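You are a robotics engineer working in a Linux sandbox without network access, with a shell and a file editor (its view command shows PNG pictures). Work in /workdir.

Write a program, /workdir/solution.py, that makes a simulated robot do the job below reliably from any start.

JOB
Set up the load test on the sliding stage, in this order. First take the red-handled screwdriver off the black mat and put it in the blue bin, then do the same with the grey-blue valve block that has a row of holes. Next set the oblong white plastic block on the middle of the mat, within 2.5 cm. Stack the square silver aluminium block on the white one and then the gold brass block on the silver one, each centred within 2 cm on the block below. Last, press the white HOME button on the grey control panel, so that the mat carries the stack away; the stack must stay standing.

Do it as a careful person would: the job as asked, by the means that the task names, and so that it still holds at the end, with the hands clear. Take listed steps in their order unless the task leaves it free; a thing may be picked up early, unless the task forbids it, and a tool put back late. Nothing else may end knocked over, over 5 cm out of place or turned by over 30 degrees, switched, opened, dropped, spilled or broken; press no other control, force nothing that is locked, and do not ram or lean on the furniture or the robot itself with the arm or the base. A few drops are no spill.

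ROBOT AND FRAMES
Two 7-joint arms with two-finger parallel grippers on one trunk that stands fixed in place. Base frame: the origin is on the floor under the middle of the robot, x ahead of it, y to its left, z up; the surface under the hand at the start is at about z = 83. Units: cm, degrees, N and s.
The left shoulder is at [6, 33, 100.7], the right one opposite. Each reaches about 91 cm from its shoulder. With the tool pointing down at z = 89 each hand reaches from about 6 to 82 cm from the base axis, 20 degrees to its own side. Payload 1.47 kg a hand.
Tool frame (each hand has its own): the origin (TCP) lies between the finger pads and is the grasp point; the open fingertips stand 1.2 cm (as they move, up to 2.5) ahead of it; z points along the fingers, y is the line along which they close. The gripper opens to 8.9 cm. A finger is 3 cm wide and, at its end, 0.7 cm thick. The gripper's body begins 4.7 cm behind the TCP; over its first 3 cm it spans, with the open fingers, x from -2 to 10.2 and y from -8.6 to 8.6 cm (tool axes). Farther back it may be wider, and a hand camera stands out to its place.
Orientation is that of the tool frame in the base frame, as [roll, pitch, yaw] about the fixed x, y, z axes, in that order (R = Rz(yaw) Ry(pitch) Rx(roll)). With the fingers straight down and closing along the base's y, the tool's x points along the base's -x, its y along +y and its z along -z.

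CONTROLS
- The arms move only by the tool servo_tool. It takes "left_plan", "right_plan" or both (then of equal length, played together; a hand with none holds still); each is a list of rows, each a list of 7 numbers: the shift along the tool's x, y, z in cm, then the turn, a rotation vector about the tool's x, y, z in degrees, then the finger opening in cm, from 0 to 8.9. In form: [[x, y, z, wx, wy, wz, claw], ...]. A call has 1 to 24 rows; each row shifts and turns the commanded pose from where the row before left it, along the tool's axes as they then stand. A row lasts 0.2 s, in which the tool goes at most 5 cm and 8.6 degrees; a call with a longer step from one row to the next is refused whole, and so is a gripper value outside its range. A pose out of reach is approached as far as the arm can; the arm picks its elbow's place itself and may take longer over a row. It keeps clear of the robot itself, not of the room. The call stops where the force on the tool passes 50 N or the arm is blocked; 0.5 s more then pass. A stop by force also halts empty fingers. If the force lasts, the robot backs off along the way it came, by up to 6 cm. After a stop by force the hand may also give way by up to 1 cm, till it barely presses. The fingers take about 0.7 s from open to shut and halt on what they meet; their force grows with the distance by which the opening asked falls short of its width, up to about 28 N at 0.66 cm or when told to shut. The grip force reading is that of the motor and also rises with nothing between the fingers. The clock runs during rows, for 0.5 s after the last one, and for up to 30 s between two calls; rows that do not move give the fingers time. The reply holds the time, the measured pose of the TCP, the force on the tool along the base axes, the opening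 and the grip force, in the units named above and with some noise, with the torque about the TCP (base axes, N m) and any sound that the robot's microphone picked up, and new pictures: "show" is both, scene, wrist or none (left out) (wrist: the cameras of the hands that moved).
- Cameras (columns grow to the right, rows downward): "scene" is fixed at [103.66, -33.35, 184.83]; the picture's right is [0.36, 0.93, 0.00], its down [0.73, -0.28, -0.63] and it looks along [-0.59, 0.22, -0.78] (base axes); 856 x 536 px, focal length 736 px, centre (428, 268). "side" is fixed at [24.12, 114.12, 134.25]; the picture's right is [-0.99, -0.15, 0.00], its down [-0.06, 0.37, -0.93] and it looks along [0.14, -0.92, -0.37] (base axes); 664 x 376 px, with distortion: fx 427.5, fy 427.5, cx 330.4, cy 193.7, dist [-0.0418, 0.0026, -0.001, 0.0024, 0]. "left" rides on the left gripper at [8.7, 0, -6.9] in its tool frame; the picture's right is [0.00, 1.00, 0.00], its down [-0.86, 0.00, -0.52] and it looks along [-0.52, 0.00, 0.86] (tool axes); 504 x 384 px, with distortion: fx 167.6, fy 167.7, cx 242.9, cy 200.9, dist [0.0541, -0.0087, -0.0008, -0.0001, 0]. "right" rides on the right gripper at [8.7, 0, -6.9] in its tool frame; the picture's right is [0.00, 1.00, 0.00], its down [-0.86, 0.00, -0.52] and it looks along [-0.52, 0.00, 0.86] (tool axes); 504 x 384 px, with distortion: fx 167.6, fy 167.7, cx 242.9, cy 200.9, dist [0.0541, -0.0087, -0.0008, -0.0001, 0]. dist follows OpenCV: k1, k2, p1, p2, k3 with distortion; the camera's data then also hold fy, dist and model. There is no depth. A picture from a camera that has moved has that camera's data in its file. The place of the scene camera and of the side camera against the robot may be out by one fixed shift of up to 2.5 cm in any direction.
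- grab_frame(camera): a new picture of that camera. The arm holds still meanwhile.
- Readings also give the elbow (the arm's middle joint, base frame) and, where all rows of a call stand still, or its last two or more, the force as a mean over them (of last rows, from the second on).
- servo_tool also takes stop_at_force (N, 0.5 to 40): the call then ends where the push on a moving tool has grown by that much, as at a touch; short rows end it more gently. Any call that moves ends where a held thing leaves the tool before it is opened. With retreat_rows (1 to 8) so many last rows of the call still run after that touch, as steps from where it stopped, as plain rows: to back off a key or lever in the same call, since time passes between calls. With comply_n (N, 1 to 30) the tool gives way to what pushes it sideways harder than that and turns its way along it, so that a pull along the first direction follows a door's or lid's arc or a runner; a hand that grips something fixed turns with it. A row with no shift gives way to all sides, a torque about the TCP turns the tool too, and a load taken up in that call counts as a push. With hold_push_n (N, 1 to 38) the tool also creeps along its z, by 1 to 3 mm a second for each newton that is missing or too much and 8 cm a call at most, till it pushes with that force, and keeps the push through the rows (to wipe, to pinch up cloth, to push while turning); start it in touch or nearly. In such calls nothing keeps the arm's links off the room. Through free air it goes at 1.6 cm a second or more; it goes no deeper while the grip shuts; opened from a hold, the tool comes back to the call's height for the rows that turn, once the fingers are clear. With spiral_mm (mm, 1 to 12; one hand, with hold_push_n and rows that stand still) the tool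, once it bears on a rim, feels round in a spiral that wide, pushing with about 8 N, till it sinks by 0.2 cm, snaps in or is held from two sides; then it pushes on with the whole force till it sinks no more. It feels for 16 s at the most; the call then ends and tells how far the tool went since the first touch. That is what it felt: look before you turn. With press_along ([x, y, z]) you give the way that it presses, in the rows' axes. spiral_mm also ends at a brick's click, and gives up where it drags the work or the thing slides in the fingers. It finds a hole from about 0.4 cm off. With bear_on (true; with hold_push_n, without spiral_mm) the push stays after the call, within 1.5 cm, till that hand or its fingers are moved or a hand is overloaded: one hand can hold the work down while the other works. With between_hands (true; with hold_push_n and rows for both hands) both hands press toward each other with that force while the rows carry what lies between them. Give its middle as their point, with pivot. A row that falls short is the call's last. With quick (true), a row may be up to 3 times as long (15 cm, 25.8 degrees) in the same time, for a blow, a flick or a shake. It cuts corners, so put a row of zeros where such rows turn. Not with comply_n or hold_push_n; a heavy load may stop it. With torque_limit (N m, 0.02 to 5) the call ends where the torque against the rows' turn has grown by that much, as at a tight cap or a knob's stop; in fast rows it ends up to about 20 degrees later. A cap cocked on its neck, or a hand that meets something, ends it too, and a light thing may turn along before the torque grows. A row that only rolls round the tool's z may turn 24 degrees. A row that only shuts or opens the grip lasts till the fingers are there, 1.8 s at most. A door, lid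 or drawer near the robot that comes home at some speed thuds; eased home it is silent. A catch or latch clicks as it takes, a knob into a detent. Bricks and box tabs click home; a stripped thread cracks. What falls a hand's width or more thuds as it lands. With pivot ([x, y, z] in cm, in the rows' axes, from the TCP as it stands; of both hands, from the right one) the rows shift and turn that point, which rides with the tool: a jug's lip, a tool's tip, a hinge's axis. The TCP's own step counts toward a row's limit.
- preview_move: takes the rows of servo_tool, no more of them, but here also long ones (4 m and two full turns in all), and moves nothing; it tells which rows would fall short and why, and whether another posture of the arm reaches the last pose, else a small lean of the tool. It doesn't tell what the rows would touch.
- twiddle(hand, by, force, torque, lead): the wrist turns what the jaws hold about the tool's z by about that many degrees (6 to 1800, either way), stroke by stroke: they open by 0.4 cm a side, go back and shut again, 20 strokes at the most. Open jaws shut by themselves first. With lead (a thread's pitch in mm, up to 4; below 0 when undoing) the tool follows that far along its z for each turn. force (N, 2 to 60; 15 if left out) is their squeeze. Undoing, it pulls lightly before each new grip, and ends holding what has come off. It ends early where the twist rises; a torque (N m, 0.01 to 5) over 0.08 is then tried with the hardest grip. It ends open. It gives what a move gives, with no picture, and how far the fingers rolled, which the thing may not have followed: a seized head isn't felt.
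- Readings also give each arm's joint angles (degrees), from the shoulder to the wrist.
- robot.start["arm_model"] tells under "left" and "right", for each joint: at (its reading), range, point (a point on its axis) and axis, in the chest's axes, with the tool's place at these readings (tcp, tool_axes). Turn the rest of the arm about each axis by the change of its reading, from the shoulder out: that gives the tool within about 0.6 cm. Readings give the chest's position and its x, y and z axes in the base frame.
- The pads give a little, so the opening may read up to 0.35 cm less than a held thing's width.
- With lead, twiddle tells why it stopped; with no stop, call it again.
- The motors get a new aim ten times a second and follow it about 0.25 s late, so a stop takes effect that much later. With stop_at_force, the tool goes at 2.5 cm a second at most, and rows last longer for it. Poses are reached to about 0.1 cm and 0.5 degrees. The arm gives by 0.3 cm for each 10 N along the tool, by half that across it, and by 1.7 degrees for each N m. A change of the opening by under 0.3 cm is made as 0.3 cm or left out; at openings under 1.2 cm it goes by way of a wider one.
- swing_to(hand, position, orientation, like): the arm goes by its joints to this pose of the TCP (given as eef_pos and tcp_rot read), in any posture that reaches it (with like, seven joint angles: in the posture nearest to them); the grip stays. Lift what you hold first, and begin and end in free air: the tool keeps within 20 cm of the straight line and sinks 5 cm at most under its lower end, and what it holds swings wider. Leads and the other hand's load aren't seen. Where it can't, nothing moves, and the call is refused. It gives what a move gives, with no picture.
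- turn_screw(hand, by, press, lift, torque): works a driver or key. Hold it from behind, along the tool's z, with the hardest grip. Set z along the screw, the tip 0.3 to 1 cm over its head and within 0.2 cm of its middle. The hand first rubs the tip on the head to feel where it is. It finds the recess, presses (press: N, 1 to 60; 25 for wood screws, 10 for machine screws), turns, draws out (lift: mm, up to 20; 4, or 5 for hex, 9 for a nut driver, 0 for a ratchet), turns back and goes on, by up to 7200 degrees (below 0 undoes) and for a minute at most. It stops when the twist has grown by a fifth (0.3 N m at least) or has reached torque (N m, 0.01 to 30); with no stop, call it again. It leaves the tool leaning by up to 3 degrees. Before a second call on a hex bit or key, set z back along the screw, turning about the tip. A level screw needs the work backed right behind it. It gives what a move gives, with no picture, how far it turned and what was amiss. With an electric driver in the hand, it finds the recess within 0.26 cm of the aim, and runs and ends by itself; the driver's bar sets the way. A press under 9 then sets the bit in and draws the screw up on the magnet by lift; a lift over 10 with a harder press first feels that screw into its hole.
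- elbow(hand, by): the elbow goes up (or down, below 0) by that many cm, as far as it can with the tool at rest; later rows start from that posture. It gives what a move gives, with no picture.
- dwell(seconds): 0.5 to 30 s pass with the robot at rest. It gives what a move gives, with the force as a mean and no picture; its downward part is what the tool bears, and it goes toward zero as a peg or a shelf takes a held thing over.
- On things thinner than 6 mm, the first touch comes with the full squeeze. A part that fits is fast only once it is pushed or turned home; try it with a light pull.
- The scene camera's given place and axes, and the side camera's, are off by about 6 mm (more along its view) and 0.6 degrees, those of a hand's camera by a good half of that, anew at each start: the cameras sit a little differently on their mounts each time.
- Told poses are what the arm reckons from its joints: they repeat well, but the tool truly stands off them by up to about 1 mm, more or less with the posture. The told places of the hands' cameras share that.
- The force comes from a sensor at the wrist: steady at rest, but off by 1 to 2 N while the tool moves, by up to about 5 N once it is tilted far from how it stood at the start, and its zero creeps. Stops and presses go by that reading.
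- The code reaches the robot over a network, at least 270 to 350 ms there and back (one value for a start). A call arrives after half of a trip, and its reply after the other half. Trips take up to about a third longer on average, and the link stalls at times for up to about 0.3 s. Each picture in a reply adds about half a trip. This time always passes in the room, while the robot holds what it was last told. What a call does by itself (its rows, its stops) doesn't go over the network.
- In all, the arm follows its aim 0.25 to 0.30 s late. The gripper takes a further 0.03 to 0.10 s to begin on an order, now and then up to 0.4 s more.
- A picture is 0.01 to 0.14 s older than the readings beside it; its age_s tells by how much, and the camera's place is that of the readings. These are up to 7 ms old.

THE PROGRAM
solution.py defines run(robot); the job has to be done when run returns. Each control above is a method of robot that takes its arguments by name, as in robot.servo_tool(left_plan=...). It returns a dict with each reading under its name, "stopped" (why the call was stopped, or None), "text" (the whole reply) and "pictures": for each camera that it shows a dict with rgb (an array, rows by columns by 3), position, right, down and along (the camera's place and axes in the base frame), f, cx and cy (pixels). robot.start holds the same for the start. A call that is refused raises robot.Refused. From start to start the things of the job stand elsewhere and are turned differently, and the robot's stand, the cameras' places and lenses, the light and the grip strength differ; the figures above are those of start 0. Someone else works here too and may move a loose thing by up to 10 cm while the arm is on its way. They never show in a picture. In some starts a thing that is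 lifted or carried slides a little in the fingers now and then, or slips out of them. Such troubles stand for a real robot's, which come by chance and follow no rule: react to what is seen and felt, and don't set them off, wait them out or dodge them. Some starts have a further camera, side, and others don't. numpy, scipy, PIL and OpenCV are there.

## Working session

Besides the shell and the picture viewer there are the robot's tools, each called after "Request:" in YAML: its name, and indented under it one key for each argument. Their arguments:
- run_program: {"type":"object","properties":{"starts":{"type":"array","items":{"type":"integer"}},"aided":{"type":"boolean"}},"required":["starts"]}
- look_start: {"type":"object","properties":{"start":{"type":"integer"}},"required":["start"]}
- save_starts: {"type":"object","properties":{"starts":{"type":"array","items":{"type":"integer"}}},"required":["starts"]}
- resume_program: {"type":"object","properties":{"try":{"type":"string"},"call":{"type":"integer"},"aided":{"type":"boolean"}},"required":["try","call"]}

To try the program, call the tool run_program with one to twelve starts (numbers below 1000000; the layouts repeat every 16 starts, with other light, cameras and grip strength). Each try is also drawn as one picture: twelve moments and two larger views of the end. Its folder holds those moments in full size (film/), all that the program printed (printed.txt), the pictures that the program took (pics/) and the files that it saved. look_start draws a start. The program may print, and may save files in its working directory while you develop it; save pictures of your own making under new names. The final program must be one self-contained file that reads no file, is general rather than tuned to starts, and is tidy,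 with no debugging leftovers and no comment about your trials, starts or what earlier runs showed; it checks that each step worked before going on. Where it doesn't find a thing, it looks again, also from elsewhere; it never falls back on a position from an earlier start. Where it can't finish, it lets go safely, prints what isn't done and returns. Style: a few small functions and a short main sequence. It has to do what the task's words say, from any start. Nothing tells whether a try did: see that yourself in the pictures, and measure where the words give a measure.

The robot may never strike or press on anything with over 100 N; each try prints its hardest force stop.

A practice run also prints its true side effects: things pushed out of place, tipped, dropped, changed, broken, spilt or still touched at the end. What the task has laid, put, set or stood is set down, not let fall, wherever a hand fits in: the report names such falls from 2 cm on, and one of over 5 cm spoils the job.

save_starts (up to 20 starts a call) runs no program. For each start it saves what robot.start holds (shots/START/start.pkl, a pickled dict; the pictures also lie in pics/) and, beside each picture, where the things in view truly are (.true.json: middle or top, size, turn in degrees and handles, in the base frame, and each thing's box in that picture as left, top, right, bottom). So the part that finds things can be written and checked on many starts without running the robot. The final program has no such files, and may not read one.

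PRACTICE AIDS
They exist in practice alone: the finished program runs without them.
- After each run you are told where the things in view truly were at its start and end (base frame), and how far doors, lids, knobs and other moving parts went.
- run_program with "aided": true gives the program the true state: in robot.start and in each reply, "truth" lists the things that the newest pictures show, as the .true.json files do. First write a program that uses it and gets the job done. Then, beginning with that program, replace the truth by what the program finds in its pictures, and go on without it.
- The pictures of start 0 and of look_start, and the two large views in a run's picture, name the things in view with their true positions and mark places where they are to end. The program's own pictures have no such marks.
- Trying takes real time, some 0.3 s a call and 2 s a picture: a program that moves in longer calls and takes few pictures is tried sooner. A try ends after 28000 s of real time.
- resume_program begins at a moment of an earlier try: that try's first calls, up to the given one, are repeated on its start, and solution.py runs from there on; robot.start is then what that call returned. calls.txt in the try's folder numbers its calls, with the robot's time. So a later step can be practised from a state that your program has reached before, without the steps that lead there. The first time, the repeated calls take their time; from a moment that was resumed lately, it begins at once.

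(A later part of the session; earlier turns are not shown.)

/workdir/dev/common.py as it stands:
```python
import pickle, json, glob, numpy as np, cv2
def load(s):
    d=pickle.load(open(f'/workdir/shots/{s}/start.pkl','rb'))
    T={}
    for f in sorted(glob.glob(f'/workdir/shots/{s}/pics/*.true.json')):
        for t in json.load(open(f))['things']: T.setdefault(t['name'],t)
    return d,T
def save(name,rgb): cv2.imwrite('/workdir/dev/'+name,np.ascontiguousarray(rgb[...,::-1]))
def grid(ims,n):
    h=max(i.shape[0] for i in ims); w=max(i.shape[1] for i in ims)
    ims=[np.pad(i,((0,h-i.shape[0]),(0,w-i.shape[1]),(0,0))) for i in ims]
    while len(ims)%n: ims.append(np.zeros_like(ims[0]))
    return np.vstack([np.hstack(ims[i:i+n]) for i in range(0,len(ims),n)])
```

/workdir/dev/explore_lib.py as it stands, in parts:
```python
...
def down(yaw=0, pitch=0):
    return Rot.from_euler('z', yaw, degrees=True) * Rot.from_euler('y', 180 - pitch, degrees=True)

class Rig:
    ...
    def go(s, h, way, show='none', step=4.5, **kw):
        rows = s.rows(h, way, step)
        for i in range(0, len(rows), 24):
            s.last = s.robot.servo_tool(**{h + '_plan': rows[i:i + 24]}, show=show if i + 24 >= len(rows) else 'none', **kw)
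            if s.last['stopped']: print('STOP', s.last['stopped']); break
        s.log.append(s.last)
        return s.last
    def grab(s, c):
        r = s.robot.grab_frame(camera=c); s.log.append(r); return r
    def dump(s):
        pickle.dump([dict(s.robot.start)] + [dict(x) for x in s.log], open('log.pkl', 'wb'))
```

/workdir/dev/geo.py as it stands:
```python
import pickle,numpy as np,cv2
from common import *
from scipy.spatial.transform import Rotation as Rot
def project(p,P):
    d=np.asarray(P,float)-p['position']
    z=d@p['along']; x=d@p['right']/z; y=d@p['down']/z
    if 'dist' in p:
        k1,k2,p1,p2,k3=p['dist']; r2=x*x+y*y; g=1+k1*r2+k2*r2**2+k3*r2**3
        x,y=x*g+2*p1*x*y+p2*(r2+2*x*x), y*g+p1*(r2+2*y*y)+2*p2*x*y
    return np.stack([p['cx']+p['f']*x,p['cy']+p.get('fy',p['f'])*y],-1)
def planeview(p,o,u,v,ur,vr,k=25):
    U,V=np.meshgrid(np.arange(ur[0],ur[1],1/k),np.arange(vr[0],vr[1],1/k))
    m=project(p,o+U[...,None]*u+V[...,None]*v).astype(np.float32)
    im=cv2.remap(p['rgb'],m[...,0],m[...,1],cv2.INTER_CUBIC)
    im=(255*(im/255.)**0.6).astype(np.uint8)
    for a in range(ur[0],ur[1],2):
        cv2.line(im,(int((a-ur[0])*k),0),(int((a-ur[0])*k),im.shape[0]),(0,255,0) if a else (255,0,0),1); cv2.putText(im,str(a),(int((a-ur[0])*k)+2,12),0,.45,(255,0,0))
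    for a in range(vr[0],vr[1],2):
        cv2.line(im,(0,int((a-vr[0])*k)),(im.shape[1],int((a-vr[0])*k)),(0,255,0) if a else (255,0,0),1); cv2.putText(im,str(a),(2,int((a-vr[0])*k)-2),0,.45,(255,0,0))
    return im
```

View /workdir/dev/z.png

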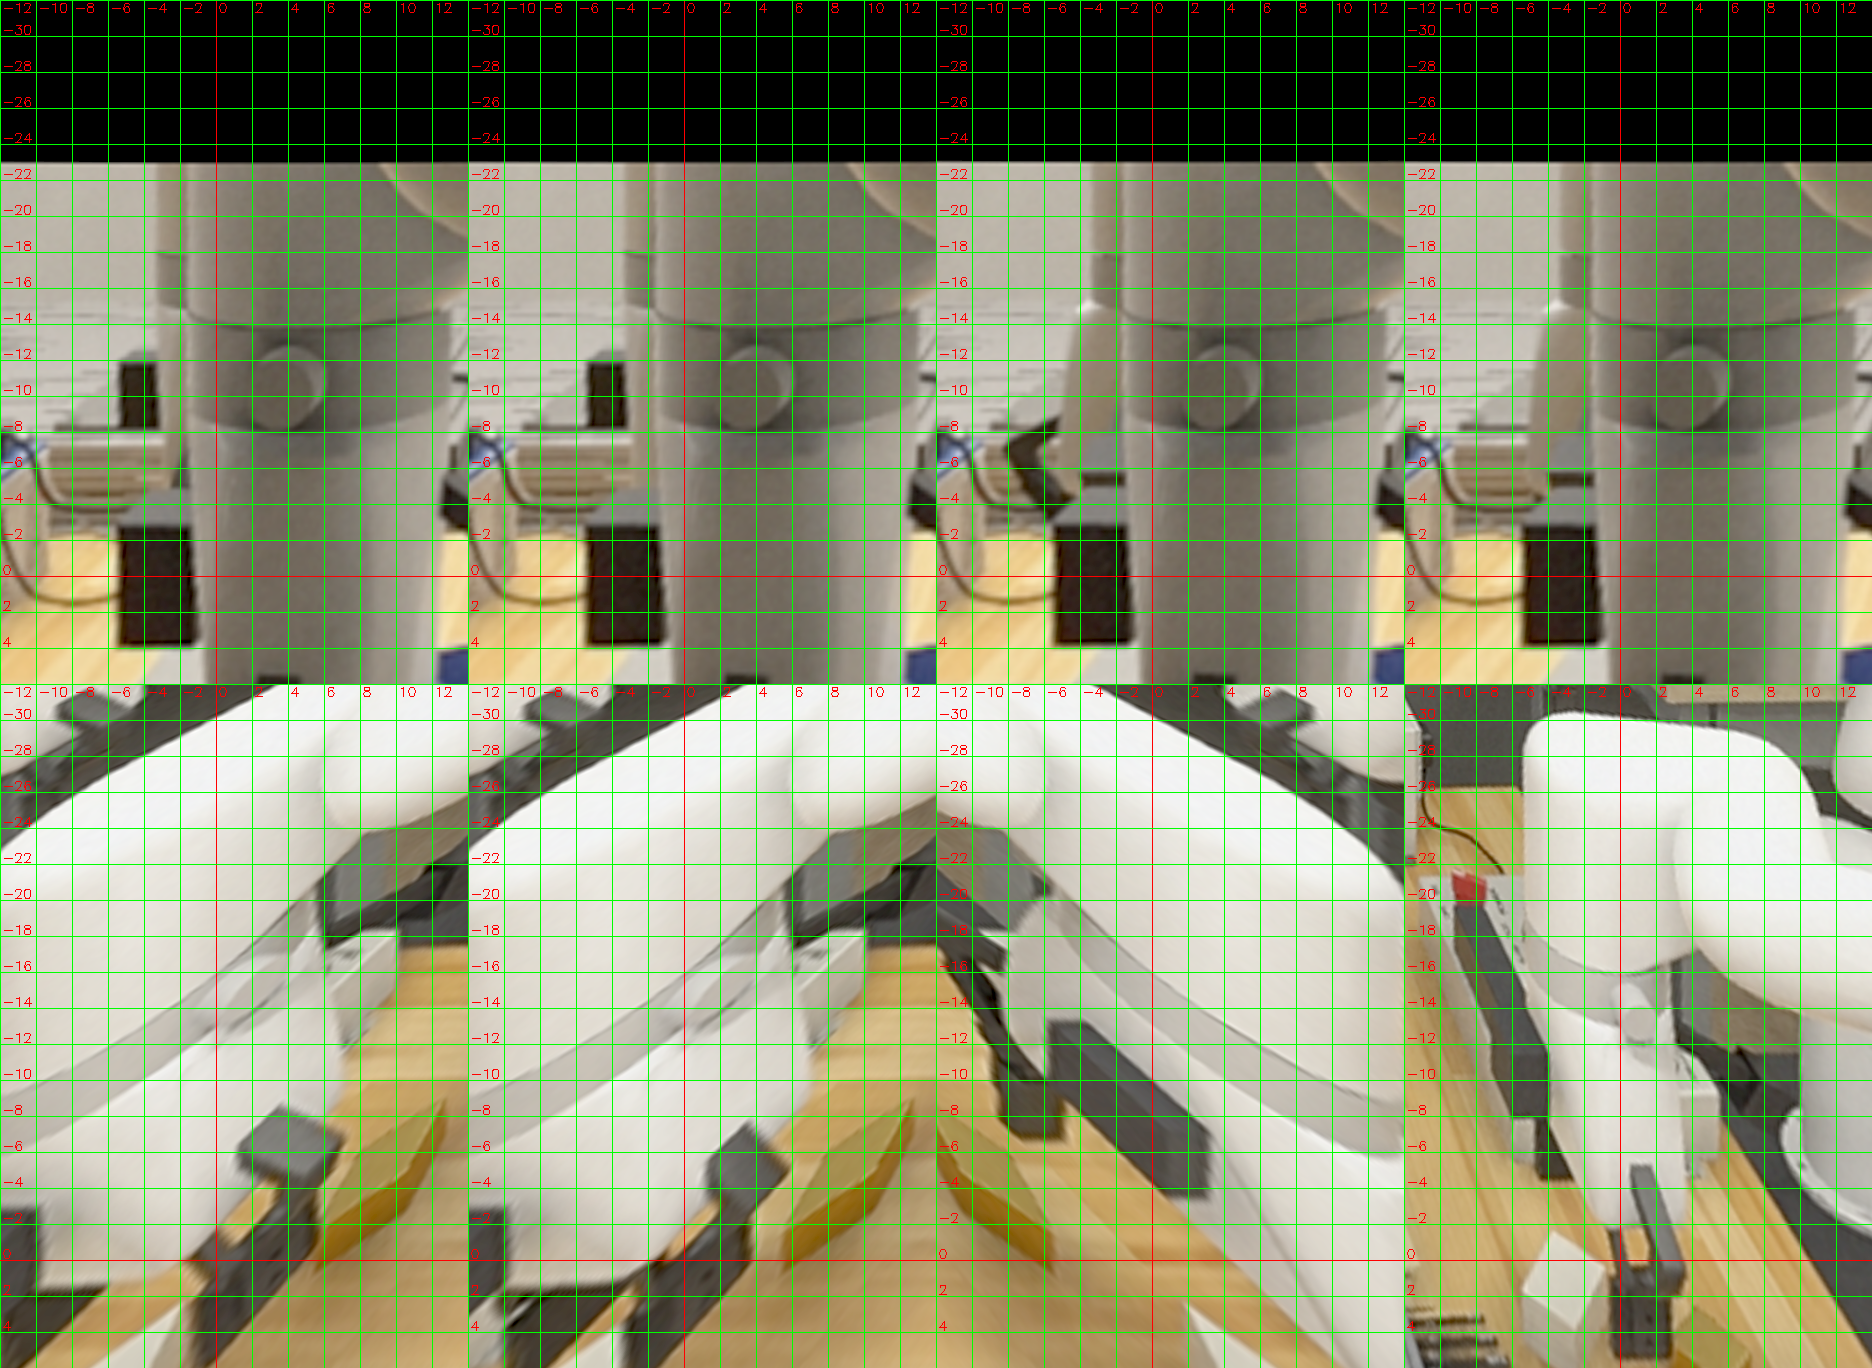

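```bash
cd /workdir; cat dev/explore_lib.py > solution.py; cat >> solution.py <<'E'

def run(robot):
    g = Rig(robot)
    g.go('left', [((48,22,110), down())])
    r = g.go('right', [((48,-12,120), down(0,0)),((48,-12,120), down(90,0)),((48,-4,122), down(90,80))], 'wrist'); print(r['text'])
    for yaw, grip in [(0,8.9),(0,0),(90,8.9),(90,6),(90,4),(90,0),(135,8.9),(180,8.9)]:
        g.grip['left'] = grip
        r = g.go('left', [((48,22,110), down(yaw))]*5); print(r['left_joint angles'], r['left_tcp_rot'])
        g.grab('right'); g.grab('side')
    g.dump()
E
```

```text
(no output)
```

Request:
run_program:
  starts: [0]
  aided: true

```text
start 0: the program ran to its end; ended at 38 s after 27 calls; force stops 0; side effects: none; picture: runs/004_start0/film.png
truly, at the start (base frame, cm): screwdriver middle [66.5, 11.2, 92.6], turned -90.0 degrees; parts bin middle [29.0, 50.9, 86.7], turned 14.0 degrees; valve block middle [56.5, 13.2, 93.5], turned -90.0 degrees; nylon test block middle [52.6, -1.0, 85.0], turned -61.0 degrees; black mat top [64.5, 21.2, 91.5], turned -90.0 degrees; aluminium test block middle [34.9, 15.1, 85.0], turned 56.0 degrees; brass test block middle [40.0, 0.1, 84.7], turned 115.0 degrees; home button middle [27.0, -42.0, 89.6], slid to -0.0 (shut 0.0, open 0.4); teach button middle [32.0, -33.0, 89.6], slid to -0.0 (shut 0.0, open 0.4); jog left button middle [27.0, -33.0, 89.6], slid to -0.0 (shut 0.0, open 0.4); recall button middle [32.0, -37.5, 89.6], slid to -0.0 (shut 0.0, open 0.4); 8 mm hex key middle [55.5, -11.0, 83.8], turned -88.0 degrees; jog right button middle [27.0, -37.5, 89.6], slid to -0.0 (shut 0.0, open 0.4); 7 mm hex key middle [56.0, -11.9, 83.8], turned -88.0 degrees; hex key holder middle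 [58.4, -14.6, 84.2], turned -88.0 degrees; 4 mm hex key middle [58.9, -11.4, 84.8], turned -88.0 degrees
truly, at the end (base frame, cm): screwdriver middle [66.5, 11.2, 92.6], turned -90.0 degrees; parts bin middle [29.0, 50.9, 86.7], turned 14.0 degrees; valve block middle [56.5, 13.2, 93.5], turned -90.0 degrees; nylon test block middle [52.6, -1.0, 85.0], turned -61.0 degrees; black mat top [64.5, 21.2, 91.5], turned -90.0 degrees; aluminium test block middle [34.9, 15.1, 85.0], turned 56.0 degrees; brass test block middle [40.0, 0.1, 84.7], turned 115.0 degrees; home button middle [27.0, -42.0, 89.6], slid to -0.0 (shut 0.0, open 0.4); 4 mm hex key middle [58.9, -11.4, 84.8], turned -88.0 degrees; 8 mm hex key middle [55.5, -11.0, 83.8], turned -88.0 degrees; 3.5 mm hex key middle [59.2, -12.2, 84.8], turned -88.0 degrees; hex key holder middle [58.4, -14.6, 84.2], turned -88.0 degrees; 7 mm hex key middle [56.0, -11.9, 83.8], turned -88.0 degrees; 3 mm hex key middle [59.5, -13.2, 84.8], turned -88.0 degrees; 2.5 mm hex key middle [59.8, -14.2, 84.8], turned -88.0 degrees; 6 mm hex key middle [56.7, -13.1, 83.8], turned -88.0 degrees
truly, parts that move: home button slides from 0 (shut) to 4 (open) mm: -0 at the start, -0 to -0 on the way, -0 at the end; teach button slides from 0 (shut) to 4 (open) mm: -0 at the start, -0 to -0 on the way, -0 at the end; jog left button slides from 0 (shut) to 4 (open) mm: -0 at the start, -0 to -0 on the way, -0 at the end; recall button slides from 0 (shut) to 4 (open) mm: -0 at the start, -0 to -0 on the way, -0 at the end; jog right button slides from 0 (shut) to 4 (open) mm: -0 at the start, -0 to -0 on the way, -0 at the end
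time_s: 9.2
left_eef_pos: [48.06, 21.98, 109.97]
left_tcp_rot: [-180.0, 0.1, -180.0]
left_wrist_force: [0.0, 0.0, -0.1]
left_moment: [-0.01, 0.0, -0.01]
left_finger_gap: 8.87
left_finger_force: 0.1
left_joint angles: [59.8, -11.1, -40.2, 104.0, -7.2, 84.6, -159.1]
left_elbow: [8.09, 36.19, 130.19]
right_eef_pos: [48.36, -11.1, 118.74]
right_tcp_rot: [179.9, 14.6, -114.8]
right_wrist_force: [-0.3, -0.5, -0.1]
right_moment: [0.08, -0.05, 0.01]
right_finger_gap: 8.87
right_finger_force: 0.0
right_joint angles: [-14.1, 80.8, 152.0, 83.9, -87.3, 137.9, -169.4]
right_elbow: [33.9, -37.5, 109.99]
right joints allow a turn about the tool's z of: [360.0, 0.0]
chest position: [0.0, 0.0, 100.71]
chest axes: [[1.0, 0.0, 0.0], [0.0, 1.0, 0.0], [0.0, 0.0, 1.0]]
[59.8, -11.4, -40.1, 104.2, -7.4, 84.6, -159.0] [-180.0, 0.1, -180.0]
[59.8, -11.4, -40.0, 104.0, -7.3, 84.7, -159.0] [-180.0, 0.1, -180.0]
[48.5, -9.6, -30.6, 104.0, -4.6, 84.6, -71.3] [179.6, -0.1, -90.1]
[48.6, -9.8, -30.3, 104.1, -5.2, 84.2, -70.9] [-179.7, 0.2, -90.1]
[48.5, -9.6, -30.5, 103.7, -4.6, 84.8, -71.3] [179.6, -0.1, -90.1]
[48.5, -10.1, -30.2, 104.4, -5.3, 84.1, -70.4] [-179.7, 0.2, -89.6]
[47.8, -9.7, -29.9, 104.1, -4.7, 84.4, -26.2] [179.8, 0.0, -45.0]
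[42.8, -9.4, -25.4, 104.3, -3.9, 84.1, 17.9] [179.8, -0.1, -0.2]
```

```bash
cd /workdir/dev; python3 -c "
from geo import *
L=pickle.load(open('../runs/004_start0/log.pkl','rb'))
ims=[]
for c,o in [('side',2),('right',1)]:
  for k,ax in [(0,0),(2,1),(4,1),(5,1),(7,0)]:
    r=L[3+3*k]; R=Rot.from_euler('xyz',r['left_tcp_rot'],degrees=True).as_matrix()
    ims.append(planeview(L[3+3*k+o]['pictures'][c],np.array(r['left_eef_pos']),R[:,ax],R[:,2],(-10,12),(-22,4),18))
save('z.png',grid(ims,5))
"
```

```text
(no output)
```

View /workdir/dev/z.png

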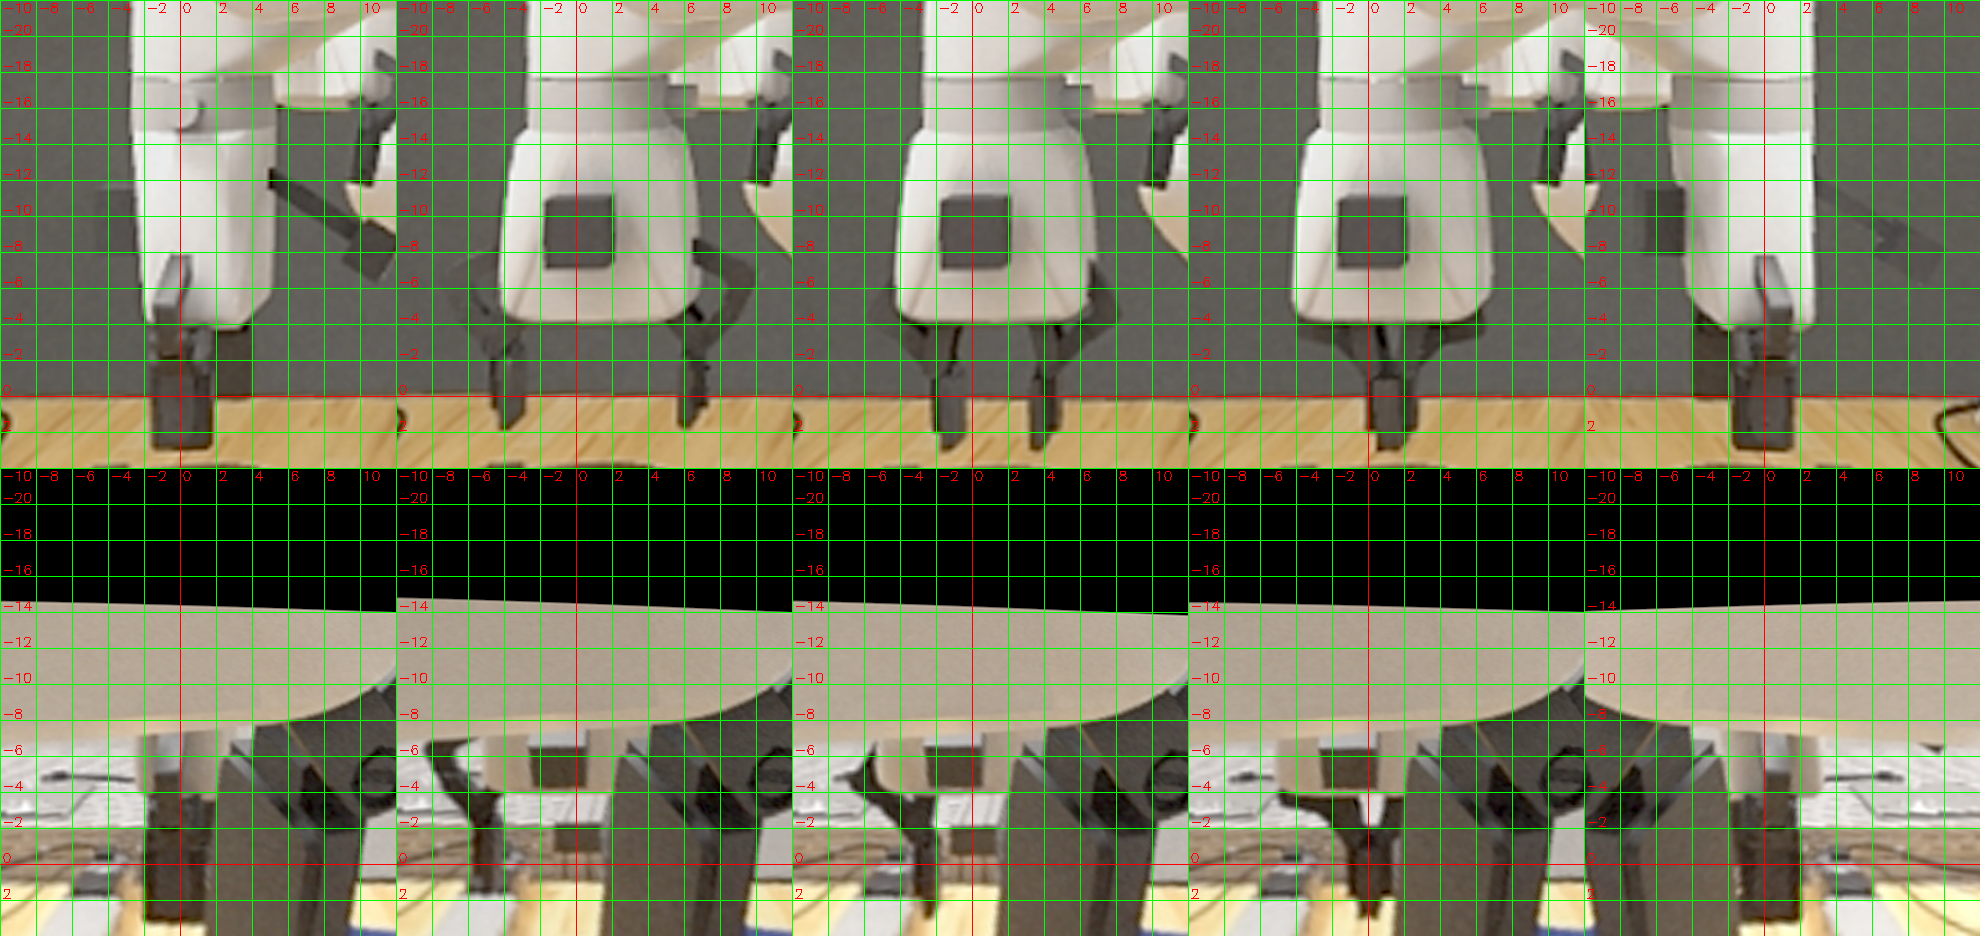

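```bash
cd /workdir/dev; cat > fk.py <<'E'
import pickle,numpy as np
from scipy.spatial.transform import Rotation as Rot
from common import load
M=load(0)[0]['arm_model']
def fk(h,q):
    m=M[h]; R=np.eye(3); t=np.zeros(3); pts=[]
    for i in range(7):
        p=R@np.array(m['point'][i])+t; a=R@np.array(m['axis'][i]); pts.append(p+[0,0,100.7])
        Q=Rot.from_rotvec(a/np.linalg.norm(a)*np.radians(q[i]-m['at'][i])).as_matrix()
        R=Q@R; t=Q@(t-p)+p
    return np.array(pts),R@np.array(m['tcp'])+t+[0,0,100.7],R@np.array(m['tool_axes']).T
E
python3 -c "
from fk import *
np.set_printoptions(precision=1,suppress=True)
for j4 in [-3,10,20,30,40,60,100,140,160,172,181]:
    P,t,R=fk('left',[0,0,0,j4,0,90,0]); print(j4,np.linalg.norm(P[5]-P[0]).round(1))
for q in [[62.1, -56.3, -53.3, 168.6, -99.7, 45.0, -96.2],[71.2, -48.8, -68.7, 171.9, -144.2, 51.8, -62.9],[69.9, 6.6, -46.0, 86.1, 4.8, 89.3, -156.0]]:
    P,t,R=fk('left',q); print(P[3:],t,(P[5]-t)@R)
"
python3 -c "
from geo import *
ims=[]
for s in [51,24,28,12]:
    d,T=load(s); b=T['parts bin']; a=np.radians(b['yaw']); u=np.array([np.cos(a),np.sin(a),0]); v=np.array([np.sin(a),-np.cos(a),0])
    ims.append(planeview(d['pictures']['left'],np.array([*b['centre'][:2],90.5]),u,v,(-10,10),(-14,14),20))
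for s in [51,24,28,12]:
    d,T=load(s); b=T['parts bin']; a=np.radians(b['yaw']); u=np.array([np.cos(a),np.sin(a),0]); v=np.array([np.sin(a),-np.cos(a),0])
    ims.append(planeview(d['pictures']['left'],np.array([*b['centre'][:2],83.2]),u,v,(-10,10),(-14,14),20))
save('z.png',grid(ims,4))
ims=[]
for s,z in [(51,89),(9,89),(14,89),(14,93)]:
    d,T=load(s); b=T['home button']
    ims.append(planeview(d['pictures']['right'],np.array([*b['centre'][:2],z]),np.array([0,-1,0]),np.array([-1,0,0]),(-18,18),(-20,8),20))
save('z2.png',grid(ims,2))
"
```

```text
-3 63.2
10 64.5
20 64.9
30 64.8
40 64.2
60 61.5
100 50.9
140 34.2
160 24.3
172 18.0
181 13.4
[[ -0.9  55.  119.6]
 [ 24.   32.6 108.9]
 [ 24.   32.6 108.9]
 [ 31.4  25.  102.7]] [42. 25. 92.] [  0.8   7.6 -24.7]
[[  3.9  54.3 121.4]
 [ 23.9  31.8 103.2]
 [ 23.9  31.8 103.2]
 [ 30.8  25.1  95.5]] [44.  25.1 88.5] [ -3.5   6.8 -24.7]
[[ 11.9  27.7 129.4]
 [ 43.1  13.2 136.7]
 [ 43.1  13.2 136.7]
 [ 50.   10.1 127. ]] [ 50.  10. 112.] [  6.9   3.1 -24.7]
```

View /workdir/dev/z.png

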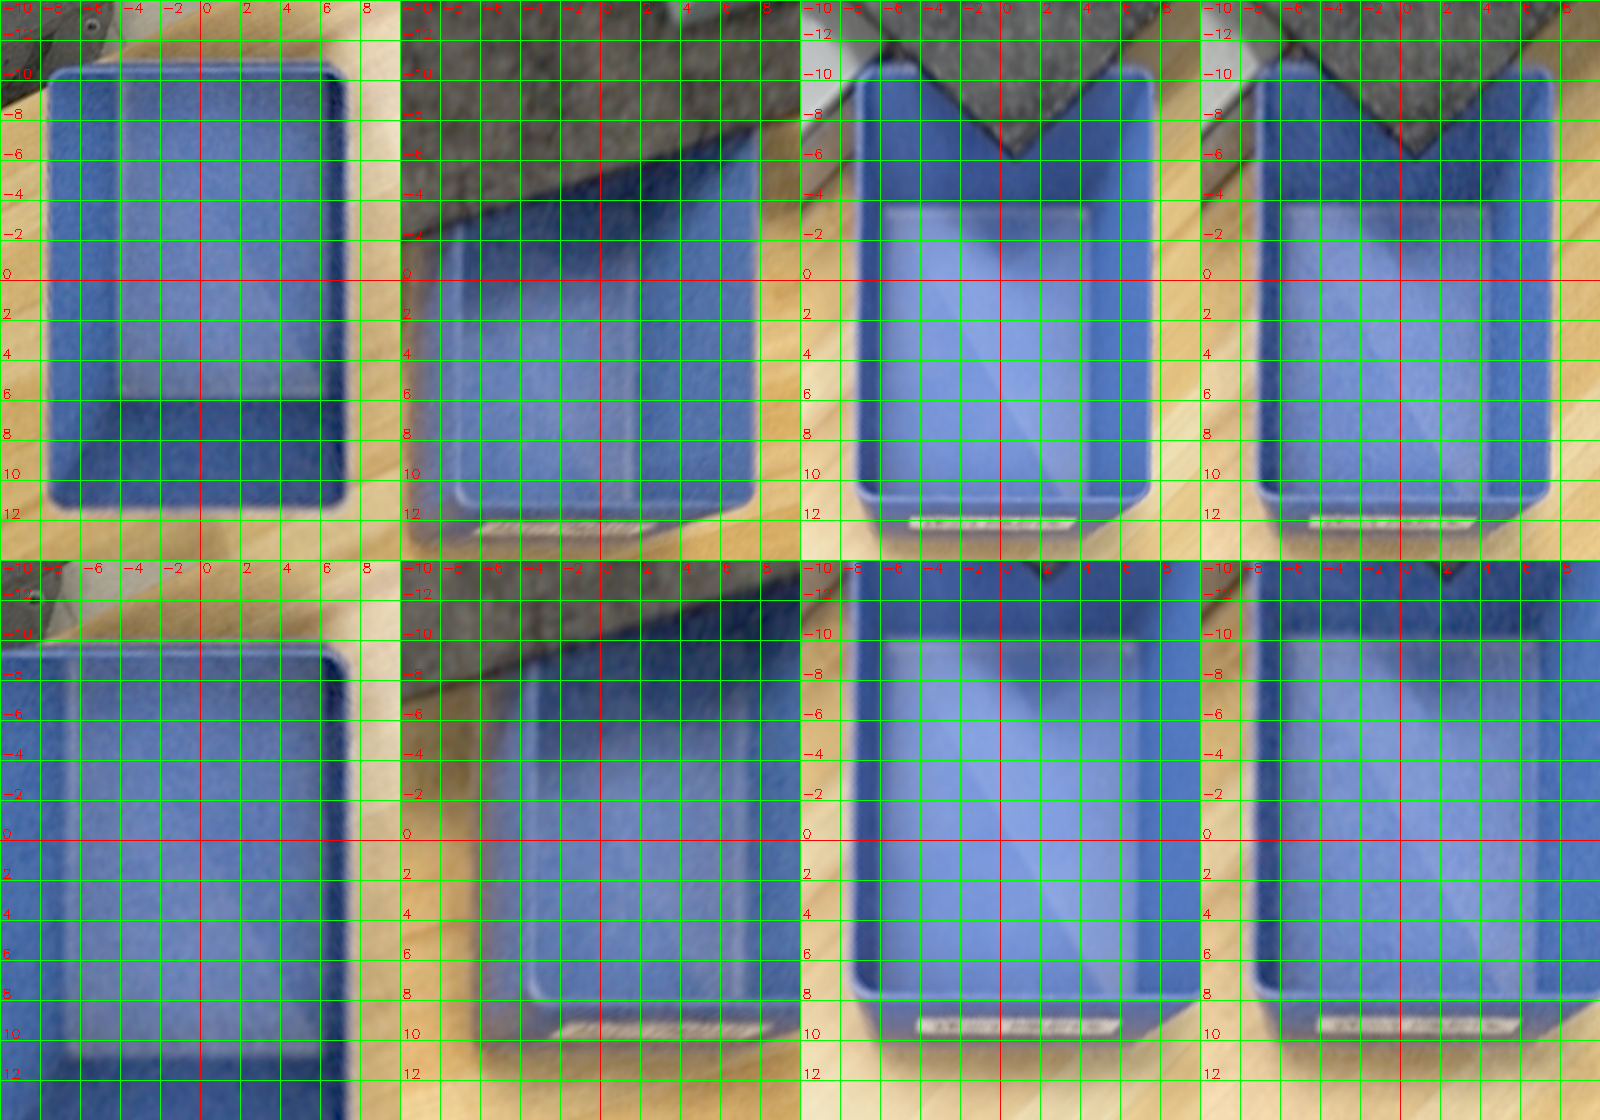

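View /workdir/dev/z2.png

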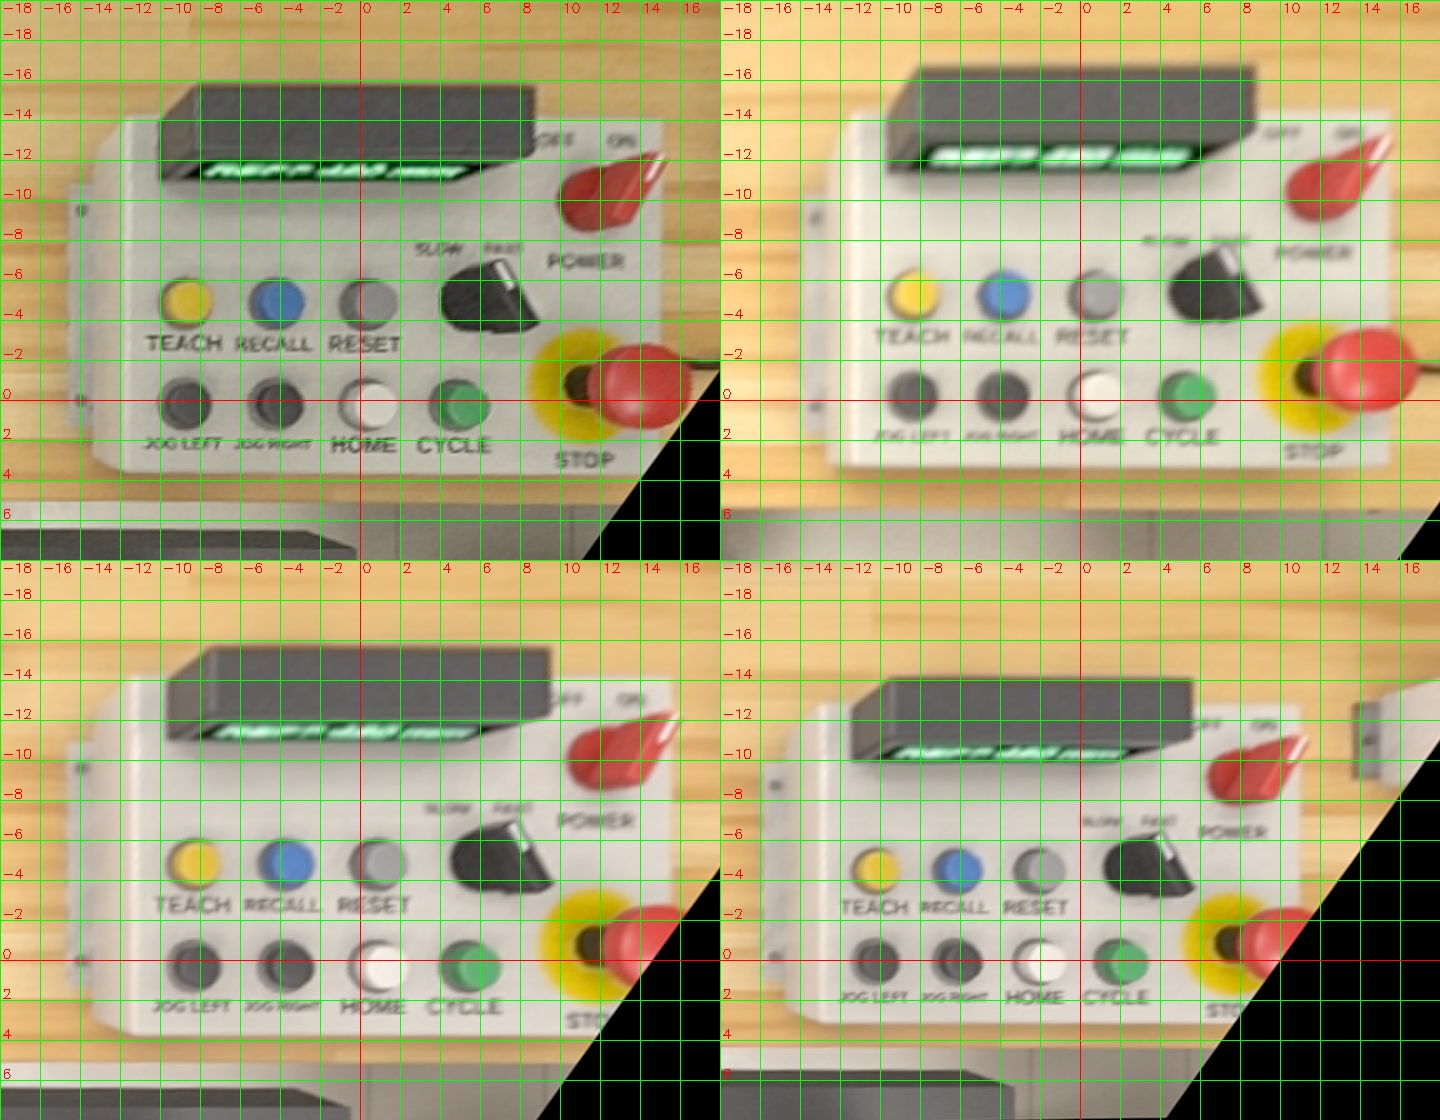

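```bash
cd /workdir; cat dev/explore_lib.py > solution.py; cat >> solution.py <<'E'

def run(robot):
    g = Rig(robot)
    T = {t['name']: t for t in robot.start['truth']}
    mx, my, _ = T['black mat']['top']
    out = []
    def rec(tag, r):
        h = 'left' if 'left' in r['pictures'] else 'right'
        out.append(dict(tag=tag, pic=r['pictures'][h], truth=r['truth'], pos=r[h+'_eef_pos'], rot=r[h+'_tcp_rot'], gap=r[h+'_finger_gap'], hand=h))
        print(tag, r[h+'_eef_pos'], r[h+'_tcp_rot'], r[h+'_joint angles'])
    rec('r1', g.go('right', [((38,-20,114), down(-30))], 'wrist'))
    rec('r2', g.go('right', [((32,-42,112), down(-90))], 'wrist'))
    g.go('right', [((28,-52,116), down(-90))])
    rec('l0', g.go('left', [((40,35,114), down(40))], 'wrist'))
    rec('l1', g.go('left', [((36,5,108), down(20))], 'wrist'))
    rec('l2', g.go('left', [((42,-12,108), down(45))], 'wrist'))
    rec('l3', g.go('left', [((mx-14,my-28,102), down(60,10))], 'wrist'))
    rec('l4', g.go('left', [((mx-26,my-8,100), down(15,10))], 'wrist'))
    g.go('left', [((mx-20,my-8,110), down(100,0))])
    rec('l5', g.go('left', [((mx-8,my,112), down(180,-20))], 'wrist'))
    rec('l6', g.go('left', [((42,5,110), down(160,-20))], 'wrist'))
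    for n in ['nylon test block', 'aluminium test block', 'brass test block']:
        if n in T:
            x, y, _ = T[n]['centre']
            az = np.degrees(np.arctan2(y - 33, x - 6))
            rec('c ' + n, g.go('left', [((x - 4*np.cos(np.radians(az)), y - 4*np.sin(np.radians(az)), 100), down(180 + az, -25))], 'wrist'))
    pickle.dump(out, open('views.pkl', 'wb'))
E
```

```text
(no output)
```

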